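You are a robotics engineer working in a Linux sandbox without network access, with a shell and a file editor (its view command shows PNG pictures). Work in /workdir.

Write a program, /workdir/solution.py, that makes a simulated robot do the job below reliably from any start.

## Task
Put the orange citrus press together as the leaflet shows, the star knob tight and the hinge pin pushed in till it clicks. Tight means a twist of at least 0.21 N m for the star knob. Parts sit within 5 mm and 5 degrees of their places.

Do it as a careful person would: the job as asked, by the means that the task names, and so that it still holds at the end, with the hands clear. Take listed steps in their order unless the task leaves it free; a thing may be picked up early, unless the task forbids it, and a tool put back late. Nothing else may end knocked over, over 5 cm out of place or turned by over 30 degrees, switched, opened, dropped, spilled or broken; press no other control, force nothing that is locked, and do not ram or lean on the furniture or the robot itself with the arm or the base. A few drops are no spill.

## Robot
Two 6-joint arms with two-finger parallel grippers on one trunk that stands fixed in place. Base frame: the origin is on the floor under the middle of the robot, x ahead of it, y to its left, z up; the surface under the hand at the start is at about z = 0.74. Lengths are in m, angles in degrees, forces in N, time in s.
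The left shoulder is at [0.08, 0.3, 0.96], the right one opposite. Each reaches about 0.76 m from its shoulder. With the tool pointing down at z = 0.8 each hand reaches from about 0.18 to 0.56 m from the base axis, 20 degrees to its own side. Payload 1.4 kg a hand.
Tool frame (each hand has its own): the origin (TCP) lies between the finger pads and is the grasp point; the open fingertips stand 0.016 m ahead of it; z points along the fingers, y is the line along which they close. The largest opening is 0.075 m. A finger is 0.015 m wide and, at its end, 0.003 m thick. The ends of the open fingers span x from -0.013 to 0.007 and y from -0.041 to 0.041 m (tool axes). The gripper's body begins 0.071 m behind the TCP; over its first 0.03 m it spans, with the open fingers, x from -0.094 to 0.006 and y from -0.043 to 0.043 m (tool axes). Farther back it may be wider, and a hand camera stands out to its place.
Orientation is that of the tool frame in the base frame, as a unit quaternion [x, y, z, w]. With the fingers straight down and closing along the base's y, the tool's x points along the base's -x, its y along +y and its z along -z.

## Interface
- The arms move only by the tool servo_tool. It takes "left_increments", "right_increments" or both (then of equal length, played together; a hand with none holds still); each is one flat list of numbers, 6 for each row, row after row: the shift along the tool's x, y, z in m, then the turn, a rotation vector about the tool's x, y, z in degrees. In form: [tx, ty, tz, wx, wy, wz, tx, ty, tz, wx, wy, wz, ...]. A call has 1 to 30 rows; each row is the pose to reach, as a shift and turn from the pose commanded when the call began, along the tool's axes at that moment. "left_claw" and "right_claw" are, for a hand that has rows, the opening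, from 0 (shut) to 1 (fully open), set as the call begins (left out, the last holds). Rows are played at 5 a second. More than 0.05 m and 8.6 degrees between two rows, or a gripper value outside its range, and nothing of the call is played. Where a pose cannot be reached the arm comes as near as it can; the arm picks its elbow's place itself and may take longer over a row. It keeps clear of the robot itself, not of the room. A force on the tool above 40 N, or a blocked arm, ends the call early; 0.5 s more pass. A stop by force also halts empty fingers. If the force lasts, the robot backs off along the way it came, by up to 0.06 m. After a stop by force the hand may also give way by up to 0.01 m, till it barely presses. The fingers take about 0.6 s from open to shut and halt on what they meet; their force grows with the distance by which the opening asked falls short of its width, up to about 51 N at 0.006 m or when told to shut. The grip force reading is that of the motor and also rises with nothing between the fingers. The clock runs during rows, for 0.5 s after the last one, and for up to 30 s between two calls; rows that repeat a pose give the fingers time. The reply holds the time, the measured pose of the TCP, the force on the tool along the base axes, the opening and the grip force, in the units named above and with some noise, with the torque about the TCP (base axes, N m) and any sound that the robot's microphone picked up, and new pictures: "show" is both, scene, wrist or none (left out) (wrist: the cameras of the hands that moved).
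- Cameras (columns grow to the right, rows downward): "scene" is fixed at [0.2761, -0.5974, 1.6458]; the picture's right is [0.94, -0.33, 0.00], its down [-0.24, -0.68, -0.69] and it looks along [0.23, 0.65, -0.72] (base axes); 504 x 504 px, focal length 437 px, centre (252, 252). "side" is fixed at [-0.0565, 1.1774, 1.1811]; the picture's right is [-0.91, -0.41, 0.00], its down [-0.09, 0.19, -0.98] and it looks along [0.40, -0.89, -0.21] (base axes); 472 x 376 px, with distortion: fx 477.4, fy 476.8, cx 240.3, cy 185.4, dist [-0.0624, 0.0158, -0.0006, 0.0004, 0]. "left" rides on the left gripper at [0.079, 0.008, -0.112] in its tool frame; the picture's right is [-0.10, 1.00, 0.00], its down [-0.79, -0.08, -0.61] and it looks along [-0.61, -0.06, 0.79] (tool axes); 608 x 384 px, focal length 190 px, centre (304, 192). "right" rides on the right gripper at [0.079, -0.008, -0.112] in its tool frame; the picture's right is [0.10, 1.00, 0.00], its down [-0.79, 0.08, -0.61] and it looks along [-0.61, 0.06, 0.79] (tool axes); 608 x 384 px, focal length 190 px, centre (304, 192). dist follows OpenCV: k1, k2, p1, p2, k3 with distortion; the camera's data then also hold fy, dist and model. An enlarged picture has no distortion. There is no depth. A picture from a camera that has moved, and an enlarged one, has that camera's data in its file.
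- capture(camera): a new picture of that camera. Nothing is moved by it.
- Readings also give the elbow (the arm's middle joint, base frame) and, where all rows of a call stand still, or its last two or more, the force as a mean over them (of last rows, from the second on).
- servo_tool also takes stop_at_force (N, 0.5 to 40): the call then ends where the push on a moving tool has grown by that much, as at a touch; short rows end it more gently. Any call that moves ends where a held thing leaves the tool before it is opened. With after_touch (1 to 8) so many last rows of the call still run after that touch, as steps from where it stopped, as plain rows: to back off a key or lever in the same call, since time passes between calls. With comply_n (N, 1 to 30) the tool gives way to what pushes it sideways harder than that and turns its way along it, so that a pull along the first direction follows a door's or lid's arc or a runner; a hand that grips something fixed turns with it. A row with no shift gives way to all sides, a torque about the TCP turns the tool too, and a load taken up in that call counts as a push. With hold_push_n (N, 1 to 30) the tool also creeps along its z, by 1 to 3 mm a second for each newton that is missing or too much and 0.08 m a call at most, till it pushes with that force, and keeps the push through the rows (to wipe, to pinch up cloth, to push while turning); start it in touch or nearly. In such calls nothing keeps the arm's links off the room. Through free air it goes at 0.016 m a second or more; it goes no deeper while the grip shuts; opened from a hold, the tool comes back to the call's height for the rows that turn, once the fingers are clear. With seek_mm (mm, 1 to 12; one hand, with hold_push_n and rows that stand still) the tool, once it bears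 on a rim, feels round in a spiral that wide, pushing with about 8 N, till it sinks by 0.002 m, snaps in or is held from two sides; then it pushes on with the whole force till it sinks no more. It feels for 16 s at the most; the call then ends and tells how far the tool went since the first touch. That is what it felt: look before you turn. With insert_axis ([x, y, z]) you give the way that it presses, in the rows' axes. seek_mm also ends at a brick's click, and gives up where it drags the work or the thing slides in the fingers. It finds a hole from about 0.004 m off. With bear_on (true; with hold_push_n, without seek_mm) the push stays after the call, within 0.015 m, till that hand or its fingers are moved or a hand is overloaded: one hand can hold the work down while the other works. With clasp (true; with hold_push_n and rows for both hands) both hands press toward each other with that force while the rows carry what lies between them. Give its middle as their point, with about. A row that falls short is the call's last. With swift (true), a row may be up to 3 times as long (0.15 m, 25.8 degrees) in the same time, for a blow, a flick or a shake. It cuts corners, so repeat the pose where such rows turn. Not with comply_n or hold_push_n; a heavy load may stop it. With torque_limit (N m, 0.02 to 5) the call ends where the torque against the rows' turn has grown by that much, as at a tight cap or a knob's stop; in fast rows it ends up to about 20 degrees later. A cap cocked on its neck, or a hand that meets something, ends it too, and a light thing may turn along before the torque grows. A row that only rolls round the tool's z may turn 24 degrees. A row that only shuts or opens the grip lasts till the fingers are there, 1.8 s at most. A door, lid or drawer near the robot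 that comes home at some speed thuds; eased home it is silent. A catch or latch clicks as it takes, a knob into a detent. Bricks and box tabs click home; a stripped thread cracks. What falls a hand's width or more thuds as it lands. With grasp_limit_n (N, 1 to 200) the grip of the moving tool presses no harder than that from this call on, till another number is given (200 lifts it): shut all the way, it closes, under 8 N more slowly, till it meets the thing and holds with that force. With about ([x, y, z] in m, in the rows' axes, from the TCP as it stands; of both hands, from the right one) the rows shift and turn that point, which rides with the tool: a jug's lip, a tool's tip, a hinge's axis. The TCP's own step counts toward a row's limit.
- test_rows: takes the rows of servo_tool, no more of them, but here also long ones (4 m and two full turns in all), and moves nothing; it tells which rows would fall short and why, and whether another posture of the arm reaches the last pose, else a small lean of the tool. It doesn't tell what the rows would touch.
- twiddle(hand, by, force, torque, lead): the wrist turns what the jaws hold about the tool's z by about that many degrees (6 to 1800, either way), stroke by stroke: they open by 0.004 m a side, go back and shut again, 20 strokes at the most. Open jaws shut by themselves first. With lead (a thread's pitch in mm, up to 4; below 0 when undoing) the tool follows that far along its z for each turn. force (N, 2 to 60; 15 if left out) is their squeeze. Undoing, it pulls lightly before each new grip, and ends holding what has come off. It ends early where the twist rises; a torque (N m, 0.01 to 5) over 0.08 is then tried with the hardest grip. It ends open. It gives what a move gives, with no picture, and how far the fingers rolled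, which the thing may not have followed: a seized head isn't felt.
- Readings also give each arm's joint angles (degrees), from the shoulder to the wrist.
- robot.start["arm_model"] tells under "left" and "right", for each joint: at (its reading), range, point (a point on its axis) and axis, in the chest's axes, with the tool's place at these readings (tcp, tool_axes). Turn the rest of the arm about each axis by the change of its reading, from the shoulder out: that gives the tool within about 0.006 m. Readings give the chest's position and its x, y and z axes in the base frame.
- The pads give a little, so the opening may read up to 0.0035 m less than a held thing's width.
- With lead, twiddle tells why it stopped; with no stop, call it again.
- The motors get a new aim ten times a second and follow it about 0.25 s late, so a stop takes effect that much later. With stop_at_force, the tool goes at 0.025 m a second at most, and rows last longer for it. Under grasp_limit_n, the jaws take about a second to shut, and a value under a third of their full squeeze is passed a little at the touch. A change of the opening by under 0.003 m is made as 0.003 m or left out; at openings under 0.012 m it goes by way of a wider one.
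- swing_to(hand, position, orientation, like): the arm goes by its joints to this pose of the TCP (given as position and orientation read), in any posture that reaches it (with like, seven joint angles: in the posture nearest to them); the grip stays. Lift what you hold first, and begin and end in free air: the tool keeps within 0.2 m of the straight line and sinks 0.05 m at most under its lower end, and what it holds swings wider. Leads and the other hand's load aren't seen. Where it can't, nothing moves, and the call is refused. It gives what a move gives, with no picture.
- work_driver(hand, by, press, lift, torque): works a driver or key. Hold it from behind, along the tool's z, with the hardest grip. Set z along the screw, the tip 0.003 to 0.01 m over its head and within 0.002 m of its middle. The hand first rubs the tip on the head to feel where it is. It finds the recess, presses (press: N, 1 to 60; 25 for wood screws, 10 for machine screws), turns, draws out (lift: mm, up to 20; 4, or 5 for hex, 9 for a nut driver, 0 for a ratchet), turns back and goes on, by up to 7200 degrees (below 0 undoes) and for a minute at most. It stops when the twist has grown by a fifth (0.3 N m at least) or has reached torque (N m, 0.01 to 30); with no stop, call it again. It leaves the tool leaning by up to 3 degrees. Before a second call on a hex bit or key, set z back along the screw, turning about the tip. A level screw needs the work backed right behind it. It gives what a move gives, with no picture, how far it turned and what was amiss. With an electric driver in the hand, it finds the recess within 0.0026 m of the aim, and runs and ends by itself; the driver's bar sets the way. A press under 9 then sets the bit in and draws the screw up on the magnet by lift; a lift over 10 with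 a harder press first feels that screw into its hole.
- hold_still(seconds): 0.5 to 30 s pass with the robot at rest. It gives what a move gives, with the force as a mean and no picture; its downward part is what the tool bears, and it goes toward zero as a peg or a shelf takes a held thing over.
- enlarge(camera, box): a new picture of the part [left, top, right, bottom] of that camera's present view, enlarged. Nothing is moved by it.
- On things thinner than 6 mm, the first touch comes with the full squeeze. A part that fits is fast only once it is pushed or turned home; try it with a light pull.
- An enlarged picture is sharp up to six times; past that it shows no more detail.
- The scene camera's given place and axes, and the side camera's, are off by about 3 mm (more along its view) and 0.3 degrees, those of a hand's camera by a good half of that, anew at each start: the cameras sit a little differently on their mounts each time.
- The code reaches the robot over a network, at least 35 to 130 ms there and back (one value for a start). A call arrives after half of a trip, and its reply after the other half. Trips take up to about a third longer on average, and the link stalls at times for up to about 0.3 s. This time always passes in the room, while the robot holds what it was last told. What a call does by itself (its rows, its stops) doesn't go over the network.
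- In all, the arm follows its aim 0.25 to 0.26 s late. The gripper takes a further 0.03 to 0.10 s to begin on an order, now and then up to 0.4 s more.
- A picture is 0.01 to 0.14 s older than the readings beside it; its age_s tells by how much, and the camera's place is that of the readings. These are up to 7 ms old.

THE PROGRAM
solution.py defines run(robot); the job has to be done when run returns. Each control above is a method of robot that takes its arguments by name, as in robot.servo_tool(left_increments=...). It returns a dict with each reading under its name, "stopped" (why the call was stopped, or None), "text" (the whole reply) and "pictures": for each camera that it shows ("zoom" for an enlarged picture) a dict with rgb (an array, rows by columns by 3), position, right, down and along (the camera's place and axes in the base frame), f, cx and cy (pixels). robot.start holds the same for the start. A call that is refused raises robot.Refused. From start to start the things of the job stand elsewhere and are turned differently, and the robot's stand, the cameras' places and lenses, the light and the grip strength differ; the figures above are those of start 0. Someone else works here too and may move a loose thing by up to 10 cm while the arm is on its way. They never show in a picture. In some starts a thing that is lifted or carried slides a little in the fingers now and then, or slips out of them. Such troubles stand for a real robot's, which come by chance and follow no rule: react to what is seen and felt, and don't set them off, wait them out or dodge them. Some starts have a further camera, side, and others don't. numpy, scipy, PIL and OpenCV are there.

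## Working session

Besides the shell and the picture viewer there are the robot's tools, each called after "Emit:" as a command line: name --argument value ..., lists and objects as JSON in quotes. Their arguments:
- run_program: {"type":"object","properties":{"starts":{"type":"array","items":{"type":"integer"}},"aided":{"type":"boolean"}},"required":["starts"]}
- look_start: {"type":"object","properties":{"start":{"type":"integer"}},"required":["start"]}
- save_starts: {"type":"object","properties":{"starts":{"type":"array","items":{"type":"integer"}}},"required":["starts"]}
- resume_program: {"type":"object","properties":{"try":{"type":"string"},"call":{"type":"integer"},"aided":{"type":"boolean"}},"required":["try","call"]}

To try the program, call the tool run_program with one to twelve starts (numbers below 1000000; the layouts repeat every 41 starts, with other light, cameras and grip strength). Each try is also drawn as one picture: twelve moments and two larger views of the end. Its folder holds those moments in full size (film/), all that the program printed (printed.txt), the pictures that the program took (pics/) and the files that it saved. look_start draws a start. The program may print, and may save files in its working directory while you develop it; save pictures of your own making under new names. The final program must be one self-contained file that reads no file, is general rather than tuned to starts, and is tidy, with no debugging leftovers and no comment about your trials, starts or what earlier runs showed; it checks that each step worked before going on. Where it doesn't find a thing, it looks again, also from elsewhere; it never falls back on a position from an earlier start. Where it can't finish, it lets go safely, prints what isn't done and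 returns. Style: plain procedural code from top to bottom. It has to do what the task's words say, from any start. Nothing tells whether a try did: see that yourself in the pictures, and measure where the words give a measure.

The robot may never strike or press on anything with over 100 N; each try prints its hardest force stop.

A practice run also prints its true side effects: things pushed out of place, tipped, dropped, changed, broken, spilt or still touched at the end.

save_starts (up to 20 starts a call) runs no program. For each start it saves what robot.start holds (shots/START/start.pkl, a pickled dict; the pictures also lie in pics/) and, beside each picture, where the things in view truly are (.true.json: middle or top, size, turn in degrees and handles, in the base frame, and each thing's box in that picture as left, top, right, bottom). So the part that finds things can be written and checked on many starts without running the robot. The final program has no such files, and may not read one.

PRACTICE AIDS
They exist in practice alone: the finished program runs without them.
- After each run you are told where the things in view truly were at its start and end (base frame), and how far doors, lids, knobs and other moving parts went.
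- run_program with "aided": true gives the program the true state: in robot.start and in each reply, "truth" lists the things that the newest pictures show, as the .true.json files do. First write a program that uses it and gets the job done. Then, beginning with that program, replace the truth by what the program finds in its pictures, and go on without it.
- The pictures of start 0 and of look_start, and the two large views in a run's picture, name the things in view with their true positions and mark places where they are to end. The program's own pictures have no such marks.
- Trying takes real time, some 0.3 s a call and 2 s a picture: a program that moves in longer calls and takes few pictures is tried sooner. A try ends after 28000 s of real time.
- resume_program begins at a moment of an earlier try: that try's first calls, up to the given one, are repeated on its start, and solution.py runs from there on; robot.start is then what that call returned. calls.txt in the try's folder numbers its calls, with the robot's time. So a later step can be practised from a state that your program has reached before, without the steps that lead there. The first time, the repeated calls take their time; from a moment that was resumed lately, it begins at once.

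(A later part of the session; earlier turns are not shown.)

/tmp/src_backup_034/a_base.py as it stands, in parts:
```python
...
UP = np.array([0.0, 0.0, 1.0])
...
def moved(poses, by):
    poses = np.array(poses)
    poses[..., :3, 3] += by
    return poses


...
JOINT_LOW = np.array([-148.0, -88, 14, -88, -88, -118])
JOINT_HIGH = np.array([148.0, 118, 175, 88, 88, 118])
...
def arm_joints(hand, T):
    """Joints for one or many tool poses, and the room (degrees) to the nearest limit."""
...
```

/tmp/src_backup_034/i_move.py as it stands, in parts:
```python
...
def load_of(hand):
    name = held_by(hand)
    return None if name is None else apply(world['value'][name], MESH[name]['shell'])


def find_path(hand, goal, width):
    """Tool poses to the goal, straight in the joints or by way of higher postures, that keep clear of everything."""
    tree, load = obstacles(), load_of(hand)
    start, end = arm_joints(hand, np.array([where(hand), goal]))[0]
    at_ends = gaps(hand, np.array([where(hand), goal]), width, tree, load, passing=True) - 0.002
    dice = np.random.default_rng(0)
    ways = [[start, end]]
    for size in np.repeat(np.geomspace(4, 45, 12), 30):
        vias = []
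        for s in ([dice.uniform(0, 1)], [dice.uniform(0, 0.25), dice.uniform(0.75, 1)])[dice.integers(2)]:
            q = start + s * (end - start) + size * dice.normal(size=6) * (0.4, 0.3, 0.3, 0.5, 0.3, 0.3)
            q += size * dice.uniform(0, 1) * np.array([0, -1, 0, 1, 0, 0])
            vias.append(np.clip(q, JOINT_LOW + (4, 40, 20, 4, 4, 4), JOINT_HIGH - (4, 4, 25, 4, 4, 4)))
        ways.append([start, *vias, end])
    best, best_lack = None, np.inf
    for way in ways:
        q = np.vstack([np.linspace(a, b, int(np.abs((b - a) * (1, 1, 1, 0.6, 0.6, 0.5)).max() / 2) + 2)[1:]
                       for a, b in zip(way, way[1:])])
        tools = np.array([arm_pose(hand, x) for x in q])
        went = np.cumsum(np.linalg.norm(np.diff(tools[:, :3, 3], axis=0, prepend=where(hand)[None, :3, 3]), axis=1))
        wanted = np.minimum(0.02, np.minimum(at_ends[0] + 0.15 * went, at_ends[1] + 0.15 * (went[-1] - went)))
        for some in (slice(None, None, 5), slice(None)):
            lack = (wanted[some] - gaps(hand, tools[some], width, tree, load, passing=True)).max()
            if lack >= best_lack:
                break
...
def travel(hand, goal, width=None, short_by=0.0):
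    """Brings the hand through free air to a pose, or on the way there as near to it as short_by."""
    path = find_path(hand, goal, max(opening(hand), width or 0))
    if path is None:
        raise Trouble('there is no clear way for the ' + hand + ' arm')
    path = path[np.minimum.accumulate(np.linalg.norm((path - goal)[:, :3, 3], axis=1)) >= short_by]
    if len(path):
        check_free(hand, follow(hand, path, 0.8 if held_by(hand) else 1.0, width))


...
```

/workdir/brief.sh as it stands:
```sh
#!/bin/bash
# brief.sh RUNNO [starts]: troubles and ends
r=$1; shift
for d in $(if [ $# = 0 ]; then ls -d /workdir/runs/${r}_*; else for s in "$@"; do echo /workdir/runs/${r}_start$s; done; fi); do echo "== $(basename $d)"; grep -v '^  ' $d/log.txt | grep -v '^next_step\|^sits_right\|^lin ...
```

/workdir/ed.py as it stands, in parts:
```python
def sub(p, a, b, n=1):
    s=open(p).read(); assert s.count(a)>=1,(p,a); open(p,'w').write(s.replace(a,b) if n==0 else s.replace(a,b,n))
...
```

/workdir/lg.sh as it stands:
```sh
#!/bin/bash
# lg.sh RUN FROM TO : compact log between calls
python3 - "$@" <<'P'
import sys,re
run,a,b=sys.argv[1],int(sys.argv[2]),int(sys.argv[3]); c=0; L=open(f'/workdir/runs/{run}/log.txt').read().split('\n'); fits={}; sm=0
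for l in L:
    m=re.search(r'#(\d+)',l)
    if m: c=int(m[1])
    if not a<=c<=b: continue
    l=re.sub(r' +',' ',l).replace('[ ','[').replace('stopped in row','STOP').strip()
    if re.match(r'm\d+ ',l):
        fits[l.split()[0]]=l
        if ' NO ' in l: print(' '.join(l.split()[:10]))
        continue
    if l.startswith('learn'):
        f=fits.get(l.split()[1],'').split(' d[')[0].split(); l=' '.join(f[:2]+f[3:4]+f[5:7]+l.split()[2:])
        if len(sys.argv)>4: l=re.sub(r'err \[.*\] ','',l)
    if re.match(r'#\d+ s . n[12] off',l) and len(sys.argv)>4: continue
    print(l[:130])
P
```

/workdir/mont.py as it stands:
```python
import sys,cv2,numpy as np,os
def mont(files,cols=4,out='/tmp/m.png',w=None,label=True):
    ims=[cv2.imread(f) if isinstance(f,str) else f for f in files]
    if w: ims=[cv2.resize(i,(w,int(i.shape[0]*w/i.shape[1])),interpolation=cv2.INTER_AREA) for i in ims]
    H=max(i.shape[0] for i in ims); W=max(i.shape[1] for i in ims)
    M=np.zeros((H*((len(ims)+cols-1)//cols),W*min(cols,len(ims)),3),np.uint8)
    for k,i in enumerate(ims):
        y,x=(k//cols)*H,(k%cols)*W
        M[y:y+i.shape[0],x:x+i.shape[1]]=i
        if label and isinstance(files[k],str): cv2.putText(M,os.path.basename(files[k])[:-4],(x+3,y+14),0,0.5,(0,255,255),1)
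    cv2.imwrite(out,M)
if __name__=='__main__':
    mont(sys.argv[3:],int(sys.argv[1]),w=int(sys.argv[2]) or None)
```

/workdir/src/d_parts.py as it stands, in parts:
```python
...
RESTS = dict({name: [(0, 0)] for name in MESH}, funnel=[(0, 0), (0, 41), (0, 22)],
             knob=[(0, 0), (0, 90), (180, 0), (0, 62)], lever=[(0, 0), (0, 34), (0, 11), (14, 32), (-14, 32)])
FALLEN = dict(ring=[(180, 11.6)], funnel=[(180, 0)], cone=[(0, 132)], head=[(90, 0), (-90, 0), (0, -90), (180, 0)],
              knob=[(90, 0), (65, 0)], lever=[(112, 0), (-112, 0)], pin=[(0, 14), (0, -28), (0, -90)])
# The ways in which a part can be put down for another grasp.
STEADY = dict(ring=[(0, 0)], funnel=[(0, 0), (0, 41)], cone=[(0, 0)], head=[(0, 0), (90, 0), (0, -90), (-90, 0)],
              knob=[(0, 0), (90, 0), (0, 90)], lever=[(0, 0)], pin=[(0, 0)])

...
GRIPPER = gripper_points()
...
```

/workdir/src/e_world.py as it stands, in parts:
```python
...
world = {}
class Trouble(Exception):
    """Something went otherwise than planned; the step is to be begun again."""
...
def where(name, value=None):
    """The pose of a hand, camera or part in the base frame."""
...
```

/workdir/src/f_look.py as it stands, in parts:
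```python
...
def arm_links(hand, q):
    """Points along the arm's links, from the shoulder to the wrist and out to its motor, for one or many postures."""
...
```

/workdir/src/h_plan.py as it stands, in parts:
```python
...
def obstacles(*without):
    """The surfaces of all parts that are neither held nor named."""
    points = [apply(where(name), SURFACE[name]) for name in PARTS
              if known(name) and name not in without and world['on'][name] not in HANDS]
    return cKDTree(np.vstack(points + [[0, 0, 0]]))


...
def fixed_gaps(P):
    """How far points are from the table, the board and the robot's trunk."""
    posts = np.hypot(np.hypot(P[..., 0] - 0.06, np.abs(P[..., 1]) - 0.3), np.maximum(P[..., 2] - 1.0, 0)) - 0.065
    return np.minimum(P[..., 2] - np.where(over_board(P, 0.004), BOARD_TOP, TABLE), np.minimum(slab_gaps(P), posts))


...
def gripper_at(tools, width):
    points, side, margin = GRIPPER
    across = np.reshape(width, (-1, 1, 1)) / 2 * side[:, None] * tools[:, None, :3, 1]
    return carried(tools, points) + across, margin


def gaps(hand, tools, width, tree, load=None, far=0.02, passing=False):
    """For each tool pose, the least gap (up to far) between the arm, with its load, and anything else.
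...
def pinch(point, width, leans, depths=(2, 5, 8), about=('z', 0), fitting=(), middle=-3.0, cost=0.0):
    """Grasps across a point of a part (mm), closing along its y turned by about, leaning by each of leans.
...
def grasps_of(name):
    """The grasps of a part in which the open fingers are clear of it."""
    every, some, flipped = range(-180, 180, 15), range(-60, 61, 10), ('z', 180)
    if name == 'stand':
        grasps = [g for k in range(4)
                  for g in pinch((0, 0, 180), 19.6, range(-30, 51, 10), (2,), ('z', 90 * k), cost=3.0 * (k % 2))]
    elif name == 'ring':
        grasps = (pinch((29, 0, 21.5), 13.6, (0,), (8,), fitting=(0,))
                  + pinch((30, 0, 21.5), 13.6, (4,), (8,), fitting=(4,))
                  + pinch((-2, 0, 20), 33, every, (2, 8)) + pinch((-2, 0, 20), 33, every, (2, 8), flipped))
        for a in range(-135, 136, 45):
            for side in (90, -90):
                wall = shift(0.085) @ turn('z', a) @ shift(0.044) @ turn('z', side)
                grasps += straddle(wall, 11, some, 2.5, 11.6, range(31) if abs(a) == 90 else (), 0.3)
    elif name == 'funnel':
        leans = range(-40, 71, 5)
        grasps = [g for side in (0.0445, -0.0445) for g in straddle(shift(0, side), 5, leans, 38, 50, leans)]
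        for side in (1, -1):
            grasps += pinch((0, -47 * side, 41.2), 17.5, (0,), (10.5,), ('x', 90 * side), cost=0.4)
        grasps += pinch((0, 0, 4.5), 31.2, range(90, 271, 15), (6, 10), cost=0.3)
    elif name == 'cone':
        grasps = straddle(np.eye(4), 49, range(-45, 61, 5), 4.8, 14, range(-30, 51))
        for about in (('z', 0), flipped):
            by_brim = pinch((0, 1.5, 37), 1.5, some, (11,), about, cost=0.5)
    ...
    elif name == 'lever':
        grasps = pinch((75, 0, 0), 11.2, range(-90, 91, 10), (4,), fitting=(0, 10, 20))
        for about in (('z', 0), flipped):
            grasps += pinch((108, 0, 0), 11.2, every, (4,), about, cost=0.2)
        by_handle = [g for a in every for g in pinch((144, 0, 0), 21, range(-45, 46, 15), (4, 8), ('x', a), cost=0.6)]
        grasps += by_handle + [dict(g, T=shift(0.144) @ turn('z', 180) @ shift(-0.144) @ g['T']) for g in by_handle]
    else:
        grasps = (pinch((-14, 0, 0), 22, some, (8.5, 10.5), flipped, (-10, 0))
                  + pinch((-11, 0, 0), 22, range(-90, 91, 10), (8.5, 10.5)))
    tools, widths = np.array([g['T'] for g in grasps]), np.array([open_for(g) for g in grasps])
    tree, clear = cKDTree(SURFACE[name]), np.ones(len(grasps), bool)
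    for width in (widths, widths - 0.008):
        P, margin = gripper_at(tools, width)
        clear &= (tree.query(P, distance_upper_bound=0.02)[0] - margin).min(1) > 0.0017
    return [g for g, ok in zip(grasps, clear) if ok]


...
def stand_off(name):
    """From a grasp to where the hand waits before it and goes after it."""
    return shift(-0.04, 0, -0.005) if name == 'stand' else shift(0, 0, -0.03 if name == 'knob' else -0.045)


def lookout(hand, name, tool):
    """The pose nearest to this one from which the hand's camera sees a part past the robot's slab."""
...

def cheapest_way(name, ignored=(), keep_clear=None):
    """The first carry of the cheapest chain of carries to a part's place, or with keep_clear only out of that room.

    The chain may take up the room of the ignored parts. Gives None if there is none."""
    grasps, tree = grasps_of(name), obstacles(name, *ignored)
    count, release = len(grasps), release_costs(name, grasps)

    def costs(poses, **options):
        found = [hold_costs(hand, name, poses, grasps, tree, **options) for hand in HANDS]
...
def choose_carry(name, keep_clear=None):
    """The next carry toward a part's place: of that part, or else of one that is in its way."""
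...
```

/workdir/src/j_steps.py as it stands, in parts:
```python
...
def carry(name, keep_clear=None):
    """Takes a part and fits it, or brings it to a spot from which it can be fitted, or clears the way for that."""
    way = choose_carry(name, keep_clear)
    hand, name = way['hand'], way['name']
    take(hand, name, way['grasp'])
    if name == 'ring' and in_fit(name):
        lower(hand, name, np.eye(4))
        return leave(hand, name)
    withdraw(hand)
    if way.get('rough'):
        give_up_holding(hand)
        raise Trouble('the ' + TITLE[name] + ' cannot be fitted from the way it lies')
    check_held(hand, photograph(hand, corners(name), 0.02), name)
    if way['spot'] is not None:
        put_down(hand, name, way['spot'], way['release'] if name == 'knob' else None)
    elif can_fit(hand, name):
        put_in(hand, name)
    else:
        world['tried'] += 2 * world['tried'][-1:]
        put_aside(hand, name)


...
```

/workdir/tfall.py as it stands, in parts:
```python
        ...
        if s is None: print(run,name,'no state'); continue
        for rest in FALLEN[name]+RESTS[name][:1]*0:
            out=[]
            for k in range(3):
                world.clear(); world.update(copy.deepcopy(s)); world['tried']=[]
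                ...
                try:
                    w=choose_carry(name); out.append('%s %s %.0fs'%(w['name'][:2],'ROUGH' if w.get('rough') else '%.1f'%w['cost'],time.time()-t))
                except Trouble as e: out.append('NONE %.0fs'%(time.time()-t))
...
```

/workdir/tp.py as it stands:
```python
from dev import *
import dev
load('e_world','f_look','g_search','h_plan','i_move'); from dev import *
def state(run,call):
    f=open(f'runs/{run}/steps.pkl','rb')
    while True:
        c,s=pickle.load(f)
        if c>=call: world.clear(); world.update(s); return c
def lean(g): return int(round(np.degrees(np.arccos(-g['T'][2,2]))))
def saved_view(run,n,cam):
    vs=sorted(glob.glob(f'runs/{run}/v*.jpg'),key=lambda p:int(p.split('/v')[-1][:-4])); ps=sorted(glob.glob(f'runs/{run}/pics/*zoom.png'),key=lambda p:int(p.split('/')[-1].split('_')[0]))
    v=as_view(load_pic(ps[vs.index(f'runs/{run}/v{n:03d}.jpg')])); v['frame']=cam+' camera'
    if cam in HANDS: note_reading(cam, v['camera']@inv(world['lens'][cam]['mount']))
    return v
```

```bash
cd /workdir; python3 - <<'E'
from ed import sub
sub('src/h_plan.py','''        for side in (90, -90):
            grasps += pinch((-1, 0, 18), 36, every, (2, 6), ('x', side), cost=0.2)
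            slants = [lean for lean in range(-175, 180, 5) if 24 < lean % 90 < 66]
            grasps += pinch((12, 0, 20), 56.5, slants, (10,), ('z', side), cost=0.3)
''','''        for side in (90, -90):
            grasps += pinch((-1, 0, 18), 36, every, (2, 6), ('x', side), cost=0.2)
            grasps += pinch((12, 0, 20), 56.5, slants, (10,), ('z', side), cost=0.3)
            grasps += pinch((0, 0, 20), 33, slants, (10,), ('z', 90 + side), cost=0.3)
''')
sub('src/h_plan.py','''flipped = range(-180, 180, 15), range(-60, 61, 10), ('z', 180)
''','''flipped = range(-180, 180, 15), range(-60, 61, 10), ('z', 180)
    slants = [lean for lean in range(-175, 180, 5) if 24 < lean % 90 < 66]
''')
sub('src/h_plan.py','''                  + pinch((-11, 0, 0), 22, range(-90, 91, 10), (8.5, 10.5)))
''','''                  + pinch((-11, 0, 0), 22, range(-90, 91, 10), (8.5, 10.5)))
        for about in (('z', 0), flipped):
            grasps += pinch((-8, 0, 0), 22, range(-60, 61, 5), (14,), about, cost=1.0)
''')
s=open('tfall.py').read()
s=s.replace("for rest in FALLEN[name]+RESTS[name][:1]*0:","for rest in (FALLEN[name] if len(sys.argv)<5 else eval(sys.argv[4])):").replace("for k in range(3):","for k in (1,2):")
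s=s.replace("""w=choose_carry(name); out.append('%s %s %.0fs'%(w['name'][:2],'ROUGH' if w.get('rough') else '%.1f'%w['cost'],time.time()-t))""",
"""ch=''
                    for _ in range(6):
                        w=choose_carry(name); ch+=' %s %s w%.0f l%d %s;'%(w['name'][:2],w['hand'][0],1000*w['grasp']['width'],lean(dict(T=where(w['name'])@w['grasp']['T'])),'ROUGH' if w.get('rough') else '%.1f'%w['cost'])
                        if w.get('spot') is None: break
                        world['value'][w['name']]=w['spot']
                    out.append(ch+' %.0fs'%(time.time()-t))""")
open('tfall.py','w').write(s)
E
(timeout 400 python3 tfall.py 038_start499 head > /tmp/f1.txt 2>&1 & timeout 400 python3 tfall.py 038_start493 pin 1 "[(0,-90),(0,0),(0,-28)]" > /tmp/f2.txt 2>&1; wait);  cat /tmp/f1.txt /tmp/f2.txt
```

```text
038_start499 head (90, 0) [' he r w36 l0 14.2; he l w56 l50 10.0; he r w33 l0 4.2; he l w33 l20 1.2; 20s', ' he l w36 l0 13.6; he l w56 l50 10.0; he r w33 l0 4.2; he l w33 l20 1.2; 19s']
038_start499 head (-90, 0) [' he l w36 l15 13.3; he l w56 l50 9.3; he r w33 l0 4.1; he l w33 l20 1.2; 14s', ' he r w56 l45 14.2; he l w56 l50 9.3; he r w33 l0 4.1; he l w33 l20 1.2; 14s']
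038_start499 head (0, -90) [' he r w33 l30 12.6; he l w33 l35 8.1; he l w33 l10 1.9; 13s', ' he l w36 l30 17.8; he r w33 l30 12.7; he l w33 l35 8.1; he l w33 l10 1.9; 18s']
038_start499 head (180, 0) [' he r w47 l30 ROUGH; 80s', ' he l w48 l0 ROUGH; 79s']
038_start493 pin (0, -90) [' pi l w22 l50 10.6; pi l w22 l10 2.6; 16s', ' pi l w22 l30 ROUGH; 164s']
038_start493 pin (0, 0) [' pi r w22 l10 6.8; pi l w22 l10 2.4; 11s', ' pi r w22 l40 7.2; pi l w22 l10 2.5; 11s']
038_start493 pin (0, -28) [' pi l w22 l2 7.5; pi l w22 l10 2.6; 11s', ' pi r w22 l22 10.1; pi l w22 l10 2.5; 11s']
OUGH 79s', 'pi ROUGH 93s']
```

```bash
cd /workdir; python3 - <<'E'
from ed import sub
sub('src/d_parts.py','''STEADY = dict(ring=[(0, 0)], funnel=[(0, 0), (0, 41)], cone=[(0, 0)], head=[(0, 0), (90, 0), (0, -90), (-90, 0)],
''','''STEADY = dict(ring=[(0, 0)], funnel=[(0, 0), (0, 41)], cone=[(0, 0)], head=[(0, 0)] + FALLEN['head'],
''')
E
cat mkres.py; cat src/z_u.py src/z_until.py; (timeout 500 python3 tfall.py 038_start499 head 2 "[(180,0),(0,0)]" > /tmp/f1.txt 2>&1 &)
```

```text
"""mkres.py RUNDIR CALL -> src/y_state.py (state at that next_step). Without CALL lists the calls."""
import sys,pickle,base64,zlib
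f=open('runs/%s/steps.pkl'%sys.argv[1],'rb'); S=[]
try:
    while True: S.append(pickle.load(f))
except EOFError: pass
if len(sys.argv)<3: print([(c,[n[0] for n,o in s['on'].items() if o=='stand']) for c,s in S]); sys.exit()
if not [x for x in S if x[0]==int(sys.argv[2])]:
    f=open('runs/%s/fits.pkl'%sys.argv[1],'rb'); S=[]
    try:
        while True: e=pickle.load(f); S.append((e[1]['id'],e[4]))
    except EOFError: pass
c,s=[x for x in S if x[0]==int(sys.argv[2])][0]
open('src/y_state.py','w').write('''
import base64, zlib
def begin(robot):
    world.update({}, **pickle.loads(zlib.decompress(base64.b64decode(%r))))
    world['robot'] = _Spy(robot); DBG['calls'] = %d
_rise = rise
def rise(hand, by):
    DBG['rises'] = DBG.get('rises', 0) + 1
    if DBG['rises'] > 2: _rise(hand, by)
'''%(base64.b64encode(zlib.compress(pickle.dumps(s))).decode(),c))
UNTIL='funnel'


_next_step = next_step
def next_step():
    if is_done(UNTIL): raise SystemError('done')
    return _next_step()
```

```bash
cd /workdir; python3 mkres.py 038_start499 230; echo "UNTIL='head'" > src/z_u.py; ./mk.sh y_debug.py y_state.py z_u.py z_until.py
```

```text
2672 ../solution.py
```

Emit:
resume_program --try "038_start499" --call 230

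```text
start 499: the program ran to its end; ended at 351 s after 47 calls; force stops 0; side effects: none; picture: runs/039_start499/film.png
truly, at the start (base frame, m): citrus press stand middle [0.386, 0.214, 0.85], turned -147.0 degrees; ring arm middle [0.357, -0.018, 0.767], turned -93.0 degrees; juice funnel middle [0.454, -0.298, 0.769], turned -26.0 degrees; reamer cone middle [0.311, -0.23, 0.769], turned 91.0 degrees; fork head middle [0.264, 0.047, 0.767], turned -93.0 degrees; press lever middle [0.471, -0.039, 0.786], turned -93.0 degrees; star knob middle [0.305, -0.134, 0.76], turned 169.0 degrees; hinge pin middle [0.256, -0.04, 0.759], turned -93.0 degrees; parts board middle [0.368, -0.09, 0.744], turned -93.0 degrees; vent cap middle [0.37, -0.325, 0.75], turned -90.0 degrees; dried pineapple packet middle [0.25, 0.355, 0.753], turned -82.0 degrees; candied ginger tin middle [0.36, 0.358, 0.753], turned -105.0 degrees; berry bar middle [0.465, 0.35, 0.75], turned -96.0 degrees; filler cap middle [0.23, 0.44, 0.749], turned -90.0 degrees; lamp post middle [0.481, 0.448, 0.835], turned -90.0 degrees; chard marker middle [0.315, 0.475, 0.775], turned -90.0 degrees
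truly, at the end (base frame, m): citrus press stand middle [0.327, 0.21, 0.85], turned -1.0 degrees; ring arm middle [0.328, 0.21, 0.87], turned -1.0 degrees; juice funnel middle [0.353, 0.211, 0.857], turned 107.0 degrees; reamer cone middle [0.355, 0.211, 0.887], turned 133.0 degrees; fork head middle [0.363, -0.044, 0.765], turned -179.0 degrees; press lever middle [0.471, -0.039, 0.786], turned -93.0 degrees; star knob middle [0.305, -0.134, 0.76], turned 169.0 degrees; hinge pin middle [0.256, -0.04, 0.759], turned -93.0 degrees; level float middle [0.225, 0.515, 0.781], turned -90.0 degrees; filler cap middle [0.23, 0.44, 0.749], turned -90.0 degrees; drying tray middle [0.272, -0.49, 0.756], turned -90.0 degrees; dried pineapple packet middle [0.25, 0.355, 0.753], turned -82.0 degrees
Not done: fork head, star knob, lever, hinge pin. there is no clear way for the left arm
```

```bash
cd /workdir; cat /tmp/f1.txt; ./lg.sh 039_start499 230 300 | cut -c1-130; cd runs/039_start499; ls v*.jpg; python3 ../../mont.py 3 520 $(ls v*.jpg | tail -6)
```

```text
038_start499 head (180, 0) [' he l w33 l10 24.2; he l w56 l50 20.1; he r w36 l0 13.5; he l w56 l50 9.6; he r w33 l0 4.2; he l w33 l30 1.2; 25s', ' he l w33 l0 37.8; he l w56 l50 20.1; he r w36 l0 13.5; he l w56 l50 9.6; he r w33 l0 4.2; he l w33 l30 1.2; 25s']
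038_start499 head (0, 0) [' he r w33 l0 4.0; he l w33 l20 1.2; 2s', ' he l w33 l0 4.3; he l w33 l10 1.4; 2s']
next_step() #230
take(left head lean90 w36) #230
#231 s l n8 w=56 off [-1.4 2.5 0.4] 0.6 F[2 -2 0] tq0.02 w56.1
m2 #232 head~ sc0.67 ev29
#233 s l n1 off [0.8 1.5 0.9] 0.6 F[1 2 3] tq-0.01 w55.8
m3 #234 head sc0.65 ev28
EXTRA left hand out of reach, approached as far as the arm can row 2 (row 2: the arm would meet the robot's body; short by 0.01 m 
#235 s l n6 16 off [1.7 1.9 40.2] 0.7 F[1 2 3] tq-0.01 w55.8
#236 s l n1 off [1.3 1.2 0.1] 0.7 F[1 3 3] tq-0.01 w55.8
TROUBLE the fork head is not where it was
recover() #236
#237 s l n3 on w=56 200 off [1.3 1.2 0.1] 0.7 F[0 3 3] tq-0.02 w55.8
#238 s l n6 off [0.1 -2.4 -2.5] 0.7 F[1 0 -2] tq0.02 w56.1
look_below(left) #238
m5 #239 l head~ NO sc0.12 ev-3 su3 co0.00 len76
m6 #239 l head~ NO sc0.08 ev-2 su1 co0.00 len86
m7 #239 l head~ NO sc0.04 ev-2 su0 co0.00 len43
find(left . head . 0.45) #240
m12 #241 l head NO sc0.27 ev4 su3 co0.75 len208
m13 #241 l head NO sc0.22 ev2 su3 co0.77 len264
m14 #241 l head NO sc0.35 ev3 su9 co0.70 len240
m9 #241 head sc0.64 ev30
next_step() #241
take(left head lean90 w36) #241
#242 s l n5 w=56 off [-3. -1.3 0.9] 0.6 F[0 0 1] tq0.01 w56.1
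m15 #243 head sc0.61 ev27
#244 s l n6 16 off [-1. 1.3 1.6] 0.6 F[0 0 2] tq0.01 w56.1
#245 s l n2 off [0. -0.1 0.1] 0.6 F[-1 0 2] tq0.02 w56.1
#246 s l n3 on w=0 200 off [0.1 0.3 -0.1] 0.5 F[-1 -2 2] tq0.00 w35.4
#247 s l n1 on off [0. 0. 0.] 0.0 F[-1 0 3] tq0.04 w35.4
#248 s l n5 off [1.5 -2.4 -3.1] 0.3 F[2 -2 -3] tq-0.04 w35.4
m17 #249 head sc0.60 ev9
put_down(left head . .) #249
#250 s l n9 off [-2.2 0.3 1.1] 0.5 F[-1 3 0] tq0.00 w35.4
m19 #251 head sc0.67 ev10
#252 s l n4 off [-0.7 1.3 0.7] 0.2 F[-1 0 0] tq0.04 w35.4
#253 s l n5 12 off [0.3 0.8 3.3] 0.3 F[-2 -1 8] tq0.09 w35.4
#254 s l n1 on off [0.1 -0.3 0.6] 0.0 F[1 -4 3] tq0.05 w35.4
#255 s l n3 on w=47 200 off [-0.1 -0.2 0.3] 0.3 F[0 -1 1] tq0.02 w47.6
#256 s l n6 off [2. 0.8 -2.6] 0.6 F[0 0 -2] tq-0.04 w47.6
m21 #257 head sc0.68 ev31
next_step() #257
take(right head lean90 w36) #257
#258 s l n20 off [-7.2 0.5 0.1] 0.4 F[2 1 2] tq0.01 w47.6
#259 s l n19 on off [-3.5 0.1 1.1] 0.3 F[0 0 1] tq-0.03 w47.6
#260 s r n17 w=56 off [0.3 0.6 1.9] 0.5 F[-4 2 -2] tq0.00 w56.1
#261 s r n16 on w=56 off [1.2 -0.5 1.2] 0.3 F[-1 -1 0] tq-0.04 w56.1
m23 #262 head sc0.62 ev32
#263 s r n6 16 off [1.3 0. 1.1] 0.2 F[0 0 2] tq-0.03 w56.1
#264 s r n2 off [-0.7 -1.8 -2.1] 0.2 F[2 3 0] tq0.05 w56.1
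#265 s r n1 off [-0.5 -0.1 -0.7] 0.2 F[1 -2 -1] tq0.00 w56.1
#266 s r n1 off [0.7 1.3 0.4] 0.4 F[-1 -1 0] tq0.01 w56.1
#267 s r n3 on w=0 200 off [1.2 2.3 2. ] 0.2 F[-1 -3 0] tq0.01 w35.7
#268 s r n1 on off [1.1 2. 1.5] 0.4 F[-2 -5 0] tq0.01 w35.7
#269 s r n5 off [-1. -0.6 -3.6] 0.4 F[0 0 -3] tq-0.02 w35.7
m25 #270 head sc0.56 ev20
put_down(right head . .) #270
#271 s r n16 off [1.3 -0.8 2.2] 0.3 F[1 2 -2] tq0.00 w0.0 STOP 16 (right hand): the held thing left the tool; the commanded pose i
TROUBLE the right arm was stopped on its way
recover() #271
#272 s r n3 on w=20 200 off [-0.1 0.2 -0.2] 0.3 F[0 0 0] tq0.00 w20.1
#273 s r n6 off [-0.7 -0.8 -2.4] 0.2 F[1 0 -1] tq0.04 w20.1
look_below(right) #273
find(right . head . 0.45) #274
m27 #275 r head NO sc0.37 ev3 su7 co0.95 len185
m29 #275 r head NO sc0.18 ev-2 su4 co0.88 len216
m30 #275 r head NO sc0.21 ev2 su1 co0.75 len233
m32 #275 r head NO sc0.22 ev4 su1 co0.67 len248
m33 #275 r head NO sc0.20 ev0 su2 co0.85 len198
m28 #275 head sc0.60 ev28
next_step() #275
take(left head lean40 w56) #275
#276 s r n14 off [2.3 0.2 1.5] 0.6 F[4 -2 0] tq-0.07 w20.1
#277 s r n14 on off [-0.1 -0.3 1.9] 0.3 F[-1 -2 1] tq-0.06 w20.1
TROUBLE there is no clear way for the left arm
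recover() #277
next_step() #277
take(left head lean40 w56) #277
TROUBLE there is no clear way for the left arm
recover() #277
next_step() #277
take(left head lean40 w56) #277
TROUBLE there is no clear way for the left arm
recover() #277
next_step() #277
take(left head lean40 w56) #277
TROUBLE there is no clear way for the left arm
recover() #277
next_step() #277
take(left head lean40 w56) #277
TROUBLE there is no clear way for the left arm
recover() #277
END calls 277 sim 351s fast [] real 241s cpu 79s fitted ['ring', 'funnel', 'cone']

v232.jpg
v234.jpg
v239.jpg
v240.jpg
v241.jpg
v243.jpg
v249.jpg
v251.jpg
v257.jpg
v262.jpg
v270.jpg
v274.jpg
v275.jpg
```

View /tmp/m.png

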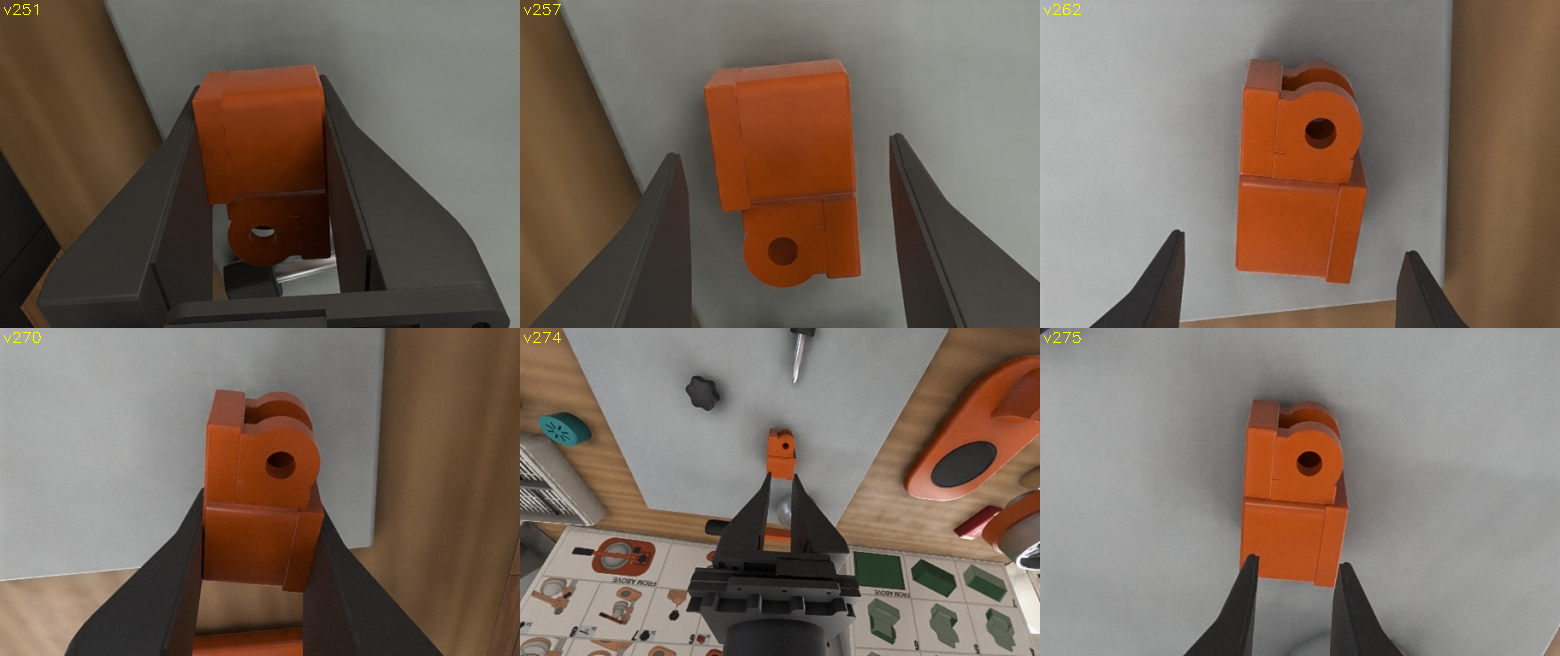

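```bash
cd /workdir; cat > t499.py <<'E'
from tp import *
np.set_printoptions(precision=3,suppress=True)
state('039_start499',277)
w=choose_carry('head'); print(w['hand'],w['cost'],lean(w['grasp']))
tool=where('head')@w['grasp']['T']; wait=tool@stand_off('head'); goal=lookout('left','head',wait)
print(tool); print(goal[:3,3]-wait[:3,3])
tree=obstacles()
for T in (tool,wait,goal,where('left')):
    q=arm_joints('left',T[None])[0]; L=arm_links('left',q)[0]
    P,m=gripper_at(T[None],0.075); d=tree.query(P[0])[0]-m
    print(q[0].round(), gaps('left',T[None],0.075,tree,passing=True), 'links',(tree.query(L)[0]-0.048)[-4:],'grip',d.min(),GRIPPER[0][d.argmin()],P[0][d.argmin()],'fixed',(fixed_gaps(P[0])-m).min())
print(find_path('left',goal,0.075) is None)
E
python3 t499.py
```

```text
left 10.308431912194632 40
[[-0.011  1.    -0.001  0.369]
 [ 0.643  0.006 -0.766 -0.035]
 [-0.766 -0.009 -0.643  0.768]
 [ 0.     0.     0.     1.   ]]
[0. 0. 0.]
[-37.  39. 115. -10.  38.  40.] [0.003] links [0.067 0.053 0.051 0.09 ] grip 0.008507752970495063 [-0.009  0.    -0.01 ] [ 0.407 -0.033  0.781] fixed 0.0030652079261281884
[-33.  32. 119.  -4.  40.  44.] [0.01] links [0.059 0.054 0.035 0.082] grip 0.009768653782981945 [ 0.068  0.02  -0.136] [0.389 0.147 0.832] fixed 0.03200636063418827
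[-33.  32. 119.  -4.  40.  44.] [0.01] links [0.059 0.054 0.035 0.082] grip 0.009768653782981945 [ 0.068  0.02  -0.136] [0.389 0.147 0.832] fixed 0.03200636063418827
[126. -10. 109.  75.   0.   1.] [0.02] links [0.481 0.465 0.451 0.505] grip 0.3341170582650512 [ 0.099 -0.02  -0.102] [0.018 0.389 1.088] fixed 0.0576613888414613
True
```

```bash
cd /workdir; python3 - <<'E'
from ed import sub
sub('src/i_move.py','''def find_path(hand, goal, width):
    """Tool poses to the goal, straight in the joints or by way of higher postures, that keep clear of everything."""
    tree, load = obstacles(), load_of(hand)
    start, end = arm_joints(hand, np.array([where(hand), goal]))[0]
    at_ends = gaps(hand, np.array([where(hand), goal]), width, tree, load, passing=True) - 0.002
    dice = np.random.default_rng(0)
    ways = [[start, end]]
    for size in np.repeat(np.geomspace(4, 45, 12), 30):
        vias = []
        for s in ([dice.uniform(0, 1)], [dice.uniform(0, 0.25), dice.uniform(0.75, 1)])[dice.integers(2)]:
            q = start + s * (end - start) + size * dice.normal(size=6) * (0.4, 0.3, 0.3, 0.5, 0.3, 0.3)
            q += size * dice.uniform(0, 1) * np.array([0, -1, 0, 1, 0, 0])
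            vias.append(np.clip(q, JOINT_LOW + (4, 40, 20, 4, 4, 4), JOINT_HIGH - (4, 4, 25, 4, 4, 4)))
        ways.append([start, *vias, end])
    best, best_lack = None, np.inf
    for way in ways:
''','''def ways_between(hand, ends):
    """Lists of postures from one tool pose to another: straight, by ever higher ones, and with a step aside first."""
    dice, (start, end) = np.random.default_rng(0), arm_joints(hand, ends)[0]
    yield [start, end]
    for size in np.repeat(np.geomspace(4, 45, 12), 30):
        vias = []
        for s in ([dice.uniform(0, 1)], [dice.uniform(0, 0.25), dice.uniform(0.75, 1)])[dice.integers(2)]:
            q = start + s * (end - start) + size * dice.normal(size=6) * (0.4, 0.3, 0.3, 0.5, 0.3, 0.3)
            q += size * dice.uniform(0, 1) * np.array([0, -1, 0, 1, 0, 0])
            vias.append(np.clip(q, JOINT_LOW + (4, 40, 20, 4, 4, 4), JOINT_HIGH - (4, 4, 25, 4, 4, 4)))
        yield [start, *vias, end]
    for _ in range(200):
        aside = moved(ends, dice.normal(size=(2, 3)) * (0.04, 0.04, 0.01) + 0.01 * UP)
        above = moved(aside, dice.uniform(0, 1.1 - aside[:, 2:3, 3].clip(0, 1)) * UP)
        vias, spare = arm_joints(hand, np.array([aside[0], *above, aside[1]]))
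        yield [start, *vias[spare > 4], end]


def find_path(hand, goal, width):
    """Tool poses to the goal that keep clear of everything, or None."""
    tree, load, ends = obstacles(), load_of(hand), np.array([where(hand), goal])
    at_ends = gaps(hand, ends, width, tree, load, passing=True) - 0.002
    best, best_lack = None, np.inf
    for way in ways_between(hand, ends):
''')
sub('src/i_move.py','''    if path is None:
        raise Trouble('there is no clear''','''    if path is None:
        shun_last_grasp(6)
        raise Trouble('there is no clear''')
sub('src/h_plan.py','''def cheapest_way(name,''','''def shun_last_grasp(times):
    """Counts the last grasp as tried so many times more, so that another one is preferred."""
    world['tried'] += times * world['tried'][-1:]


def cheapest_way(name,''')
sub('src/j_steps.py','''        world['tried'] += 2 * world['tried'][-1:]
''','''        shun_last_grasp(2)
''')
E
cat >> t499.py <<'E'
t=time.time(); p=find_path('left',goal,0.075); print(time.time()-t, len(p)); print(p[::6,:3,3]); print(gaps('left',p,0.075,tree,passing=True)[-30:])
E
python3 t499.py | tail -40; grep -n "tried" src/[a-w]_*.py
```

```text
left 10.308431912194632 40
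[[-0.011  1.    -0.001  0.369]
 [ 0.643  0.006 -0.766 -0.035]
 [-0.766 -0.009 -0.643  0.768]
 [ 0.     0.     0.     1.   ]]
[0. 0. 0.]
[-37.  39. 115. -10.  38.  40.] [0.003] links [0.067 0.053 0.051 0.09 ] grip 0.008507752970495063 [-0.009  0.    -0.01 ] [ 0.407 -0.033  0.781] fixed 0.0030652079261281884
[-33.  32. 119.  -4.  40.  44.] [0.01] links [0.059 0.054 0.035 0.082] grip 0.009768653782981945 [ 0.068  0.02  -0.136] [0.389 0.147 0.832] fixed 0.03200636063418827
[-33.  32. 119.  -4.  40.  44.] [0.01] links [0.059 0.054 0.035 0.082] grip 0.009768653782981945 [ 0.068  0.02  -0.136] [0.389 0.147 0.832] fixed 0.03200636063418827
[126. -10. 109.  75.   0.   1.] [0.02] links [0.481 0.465 0.451 0.505] grip 0.3341170582650512 [ 0.099 -0.02  -0.102] [0.018 0.389 1.088] fixed 0.0576613888414613
False
7.518768787384033 111
[[-0.058  0.456  0.997]
 [-0.041  0.449  1.003]
 [-0.01   0.487  1.006]
 [ 0.032  0.518  1.009]
 [ 0.084  0.539  1.012]
 [ 0.143  0.547  1.016]
 [ 0.206  0.54   1.02 ]
 [ 0.269  0.517  1.024]
 [ 0.328  0.478  1.028]
 [ 0.378  0.423  1.032]
 [ 0.417  0.355  1.036]
 [ 0.44   0.276  1.041]
 [ 0.445  0.191  1.046]
 [ 0.429  0.102  1.051]
 [ 0.393  0.017  1.055]
 [ 0.365 -0.043  1.033]
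 [ 0.376 -0.052  0.955]
 [ 0.372 -0.049  0.879]
 [ 0.362 -0.025  0.813]]
[0.02  0.02  0.02  0.02  0.02  0.02  0.02  0.02  0.02  0.02  0.02  0.02  0.02  0.02  0.02  0.02  0.02  0.02  0.02  0.02  0.02  0.02  0.02  0.02  0.019 0.017 0.018 0.015 0.013 0.01 ]
src/e_world.py:166:                 aim={}, heard=0, fast=set(), drags=0, troubles=0, troubled=False, tried=[], empty=[],
src/h_plan.py:256:    """Counts the last grasp as tried so many times more, so that another one is preferred."""
src/h_plan.py:257:    world['tried'] += times * world['tried'][-1:]
src/h_plan.py:275:    for tried_name, tried_hand, T in world['tried']:
src/h_plan.py:276:        if tried_name == name:
src/h_plan.py:278:            first.reshape(2, -1)[HANDS.index(tried_hand)] += 0.7 * np.array(like)
src/j_steps.py:14:    if name not in set(MATE) & {tried[0] for tried in world['tried']} or not known('stand') or not in_press(MATE[name]):
src/j_steps.py:78:    world['far'] = max(reach, world['far'] if world['tried'] else 0)
src/j_steps.py:171:    world['tried'].append((name, hand, grasp['T']))
```

```bash
cd /workdir; ./mk.sh y_debug.py y_state.py z_u.py z_until.py
```

```text
2686 ../solution.py
```

Emit:
resume_program --try "038_start499" --call 230

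```text
start 499: the program ran to its end; ended at 486 s after 122 calls; force stops 0; side effects: none; picture: runs/040_start499/film.png
truly, at the start (base frame, m): citrus press stand middle [0.386, 0.214, 0.85], turned -147.0 degrees; ring arm middle [0.357, -0.018, 0.767], turned -93.0 degrees; juice funnel middle [0.454, -0.298, 0.769], turned -26.0 degrees; reamer cone middle [0.311, -0.23, 0.769], turned 91.0 degrees; fork head middle [0.264, 0.047, 0.767], turned -93.0 degrees; press lever middle [0.471, -0.039, 0.786], turned -93.0 degrees; star knob middle [0.305, -0.134, 0.76], turned 169.0 degrees; hinge pin middle [0.256, -0.04, 0.759], turned -93.0 degrees; parts board middle [0.368, -0.09, 0.744], turned -93.0 degrees; vent cap middle [0.37, -0.325, 0.75], turned -90.0 degrees; dried pineapple packet middle [0.25, 0.355, 0.753], turned -82.0 degrees; candied ginger tin middle [0.36, 0.358, 0.753], turned -105.0 degrees; berry bar middle [0.465, 0.35, 0.75], turned -96.0 degrees; filler cap middle [0.23, 0.44, 0.749], turned -90.0 degrees; lamp post middle [0.481, 0.448, 0.835], turned -90.0 degrees; chard marker middle [0.315, 0.475, 0.775], turned -90.0 degrees
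truly, at the end (base frame, m): citrus press stand middle [0.327, 0.21, 0.85], turned -1.0 degrees; ring arm middle [0.328, 0.21, 0.87], turned -1.0 degrees; juice funnel middle [0.353, 0.211, 0.857], turned 107.0 degrees; reamer cone middle [0.355, 0.211, 0.887], turned 133.0 degrees; fork head middle [0.282, 0.212, 0.93], turned -1.0 degrees; press lever middle [0.471, -0.039, 0.786], turned -93.0 degrees; star knob middle [0.305, -0.134, 0.76], turned 169.0 degrees; hinge pin middle [0.256, -0.04, 0.759], turned -93.0 degrees; dried pineapple packet middle [0.25, 0.355, 0.753], turned -82.0 degrees; candied ginger tin middle [0.36, 0.358, 0.753], turned -105.0 degrees; filler cap middle [0.23, 0.44, 0.749], turned -90.0 degrees; berry bar middle [0.465, 0.35, 0.75], turned -96.0 degrees; lamp post middle [0.481, 0.448, 0.835], turned -90.0 degrees; parts holder middle [0.4, 0.475, 0.758], turned -90.0 degrees; lamp post middle [0.481, 0.502, 0.835], turned -90.0 degrees; parts board middle [0.368, -0.09, 0.744], turned -93.0 degrees
```

```bash
cd /workdir; ./brief.sh 040; grep EXTRA runs/040_start499/log.txt; cp -r src backup/src_040; ./mk.sh y_debug.py; ./brief.sh 038 492 493 494 500 501 503; ./lg.sh 038_start497 0 600 | grep -B6 -A4 EXTRA | head -30
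```

```text
== 040_start499
(l head 90)230 !!fork head lost look_below(left)238 (l head 90)241 v249 (r head 90)257 v268 (l head 40)277 v290 (r head 0)298 v311 (l head 20)320 STOP done END calls 352 sim 485s fast [] real 454s cpu 55s fitted ['ring', 'funnel', 'cone', 'head'] 

   EXTRA left hand out of reach, approached as far as the arm can row 2 (row 2: the arm would meet the robot's body; short by 0.01 m and 0.0 degrees)
2670 ../solution.py
== 038_start492
(l stand 40)23 !!stand lost look_below(left)27 (l stand 20)33 (l stand 0)90 (l ring 30)127 (r funnel 45)171 v186 (l funnel 20)195 ~ (l cone 40)246 (l head 10)277 v288 (l head 30)296 (l knob 0)332 s screw_down(left)359 tight435 (l lever 60)447 v457 (l lever 20)465 s (l pin 0)496 v504 (l pin 10)513 push_through(l pin)536 click_pin()550 straighten_lever()568 END calls 577 sim 758s fast ['knob', 'lever', 'pin'] real 1749s cpu 105s fitted ['ring', 'funnel', 'cone', 'head', 'knob', 'lever', 'pin'] 

== 038_start493
(l stand 10)22 (l ring 30)51 (r funnel 45)89 ~ (l cone 40)136 (l head 10)171 v181 (l head 30)189 (l knob 40)224 !!star knob lost look_below(left)228 (l knob 0)230 s screw_down(left)264 tight341 (l lever 50)352 v362 (l lever 20)371 s (r pin 10)404 v415 (l pin 10)424 push_through(l pin)451 click_pin()459 straighten_lever()476 END calls 479 sim 719s fast ['knob', 'lever', 'pin'] real 1604s cpu 107s fitted ['ring', 'funnel', 'cone', 'head', 'knob', 'lever', 'pin'] 

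== 038_start494
(l stand 10)21 (l stand 0)60 (l ring 0)98 !!ring arm lost look_below(left)102 (r ring 0)111 !!ring arm lost look_below(right)120 (r ring 30)124 v135 (l ring 4)144 (r funnel 65)186 ~ (l cone 25)245 (l head 0)282 (r knob 0)311 v322 (l knob 0)330 s screw_down(left)357 tight440 (l lever 30)450 v459 (l lever 20)467 s (l pin 0)499 v507 (l pin 10)515 push_through(l pin)539 click_pin()547 straighten_lever()564 END calls 567 sim 808s fast ['knob', 'lever', 'pin'] real 1770s cpu 131s fitted ['ring', 'funnel', 'cone', 'head', 'knob', 'lever', 'pin'] 

== 038_start500
(l stand 10)20 (l ring 4)49 (l funnel 45)93 ~ (l cone 30)139 (l head 0)169 (l knob 0)198 s screw_down(left)224 tight302 (r lever 45)315 v327 (l lever 20)336 !!lever lost look_below(left)343 (l lever 10)347 s (l pin 0)380 v388 (l pin 10)396 push_through(l pin)418 click_pin()428 straighten_lever()445 END calls 448 sim 624s fast ['knob', 'lever', 'pin'] real 1424s cpu 81s fitted ['ring', 'funnel', 'cone', 'head', 'knob', 'lever', 'pin'] 

== 038_start501
(l ring 4)24 !!ring arm is not in the fingers as it was look_below(left)41 (l ring 30)44 !!left arm was stopped on its way look_below(left)55 (l ring 30)63 !!ring arm is not in the fingers as it was find_in_hand(l ring)75 give_up_holding(left)76 (l ring 20)91 (r funnel 30)127 ~ (r cone 25)175 (l head 10)208 v223 (l head 20)232 (r knob 0)274 v286 (l knob 0)295 s screw_down(left)327 tight406 (l lever 20)417 s (r pin 0)453 v463 (l pin 0)472 push_through(l pin)500 click_pin()521 straighten_lever()539 END calls 542 sim 794s fast ['knob', 'lever', 'pin'] real 1764s cpu 101s fitted ['ring', 'funnel', 'cone', 'head', 'knob', 'lever', 'pin'] 

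== 038_start503
(l stand 10)20 (l ring 30)65 !!ring arm is not in the fingers as it was find_in_hand(l ring)82 !!ring arm is not in the fingers as it was find_in_hand(l ring)89 put_aside(l ring)90 v90 (l ring 30)98 (r funnel 60)139 ~ (l cone 40)191 !!reamer cone is not in the fingers as it was look_below(left)207 (l cone 40)212 (l head 0)251 (r knob 0)282 v296 (l knob 0)305 s screw_down(left)338 tight417 (r lever 60)427 v437 (l lever 20)446 s (l pin 0)486 v494 (l pin 10)503 push_through(l pin)526 click_pin()544 straighten_lever()562 END calls 574 sim 820s fast ['knob', 'lever', 'pin'] real 1827s cpu 111s fitted ['ring', 'funnel', 'cone', 'head', 'knob', 'lever', 'pin'] 

m290 #350 head sc0.51 ev16 off -0.7 0.4 1.0
#351 s l n1 off [-0.4 0.6 0.4] 0.4 F[3 -1 1] tq0.04 w31.0
sway_in(left knob . 0.005 0.0025 .) #351
#352 s l n30 16 off [-0.1 -0.5 0.5] 0.8 F[2 1 2] tq-0.01 w31.0
m291 #353 knob sc0.86 ev12 off 5.7 1.2 0.6
m293 #353 head sc0.51 ev15 off -0.6 0.3 1.1
EXTRA left hand out of reach, approached as far as the arm can row 16 (row 16: joint 4 at its end (1 is at the shoulder); short by
#354 s l n18 on 20 off [-2.3 -1.7 0.3] 21.1 F[-3 2 2] tq-0.02 w31.0
#355 s l n18 on 20 off [-0.1 1.1 1.4] 19.8 F[3 -2 8] tq0.04 w31.0
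m294 #356 knob sc0.82 ev11 off 5.8 2.0 1.0
m296 #356 head sc0.58 ev17 off -0.6 0.3 1.1
--
m416 #551 knob sc0.78 ev14 off -1.1 0.2 1.1
m417 #551 pin sc0.65 ev14 off 16.0 0.4 2.1
#552 s l n2 off [0.4 -0.8 1.1] 0.4 F[0 1 1] tq-0.01 w74.9
#553 s l n1 off [-0.5 0.5 -0.2] 0.2 F[1 -1 2] tq0.05 w74.9
#554 s l n3 on w=64 off [-0.3 0.2 -0. ] 0.4 F[0 0 3] tq0.03 w65.6
#555 s l n3 on w=55 off [-0.2 0.7 -0.4] 0.1 F[2 -2 4] tq0.06 w56.6
EXTRA heard snap
#556 s l n3 on w=0 off [-0.3 0.4 -0.7] 0.1 F[1 0 5] tq0.11 w50.6
#557 s l n3 on w=75 200 off [-0.4 0.1 -1. ] 0.1 F[-1 1 0] tq0.02 w74.9
squeeze 0.0055 0.0506 1
#558 s l n6 off [1.2 1.3 -1.8] 0.4 F[1 0 -2] tq-0.01 w74.9
```

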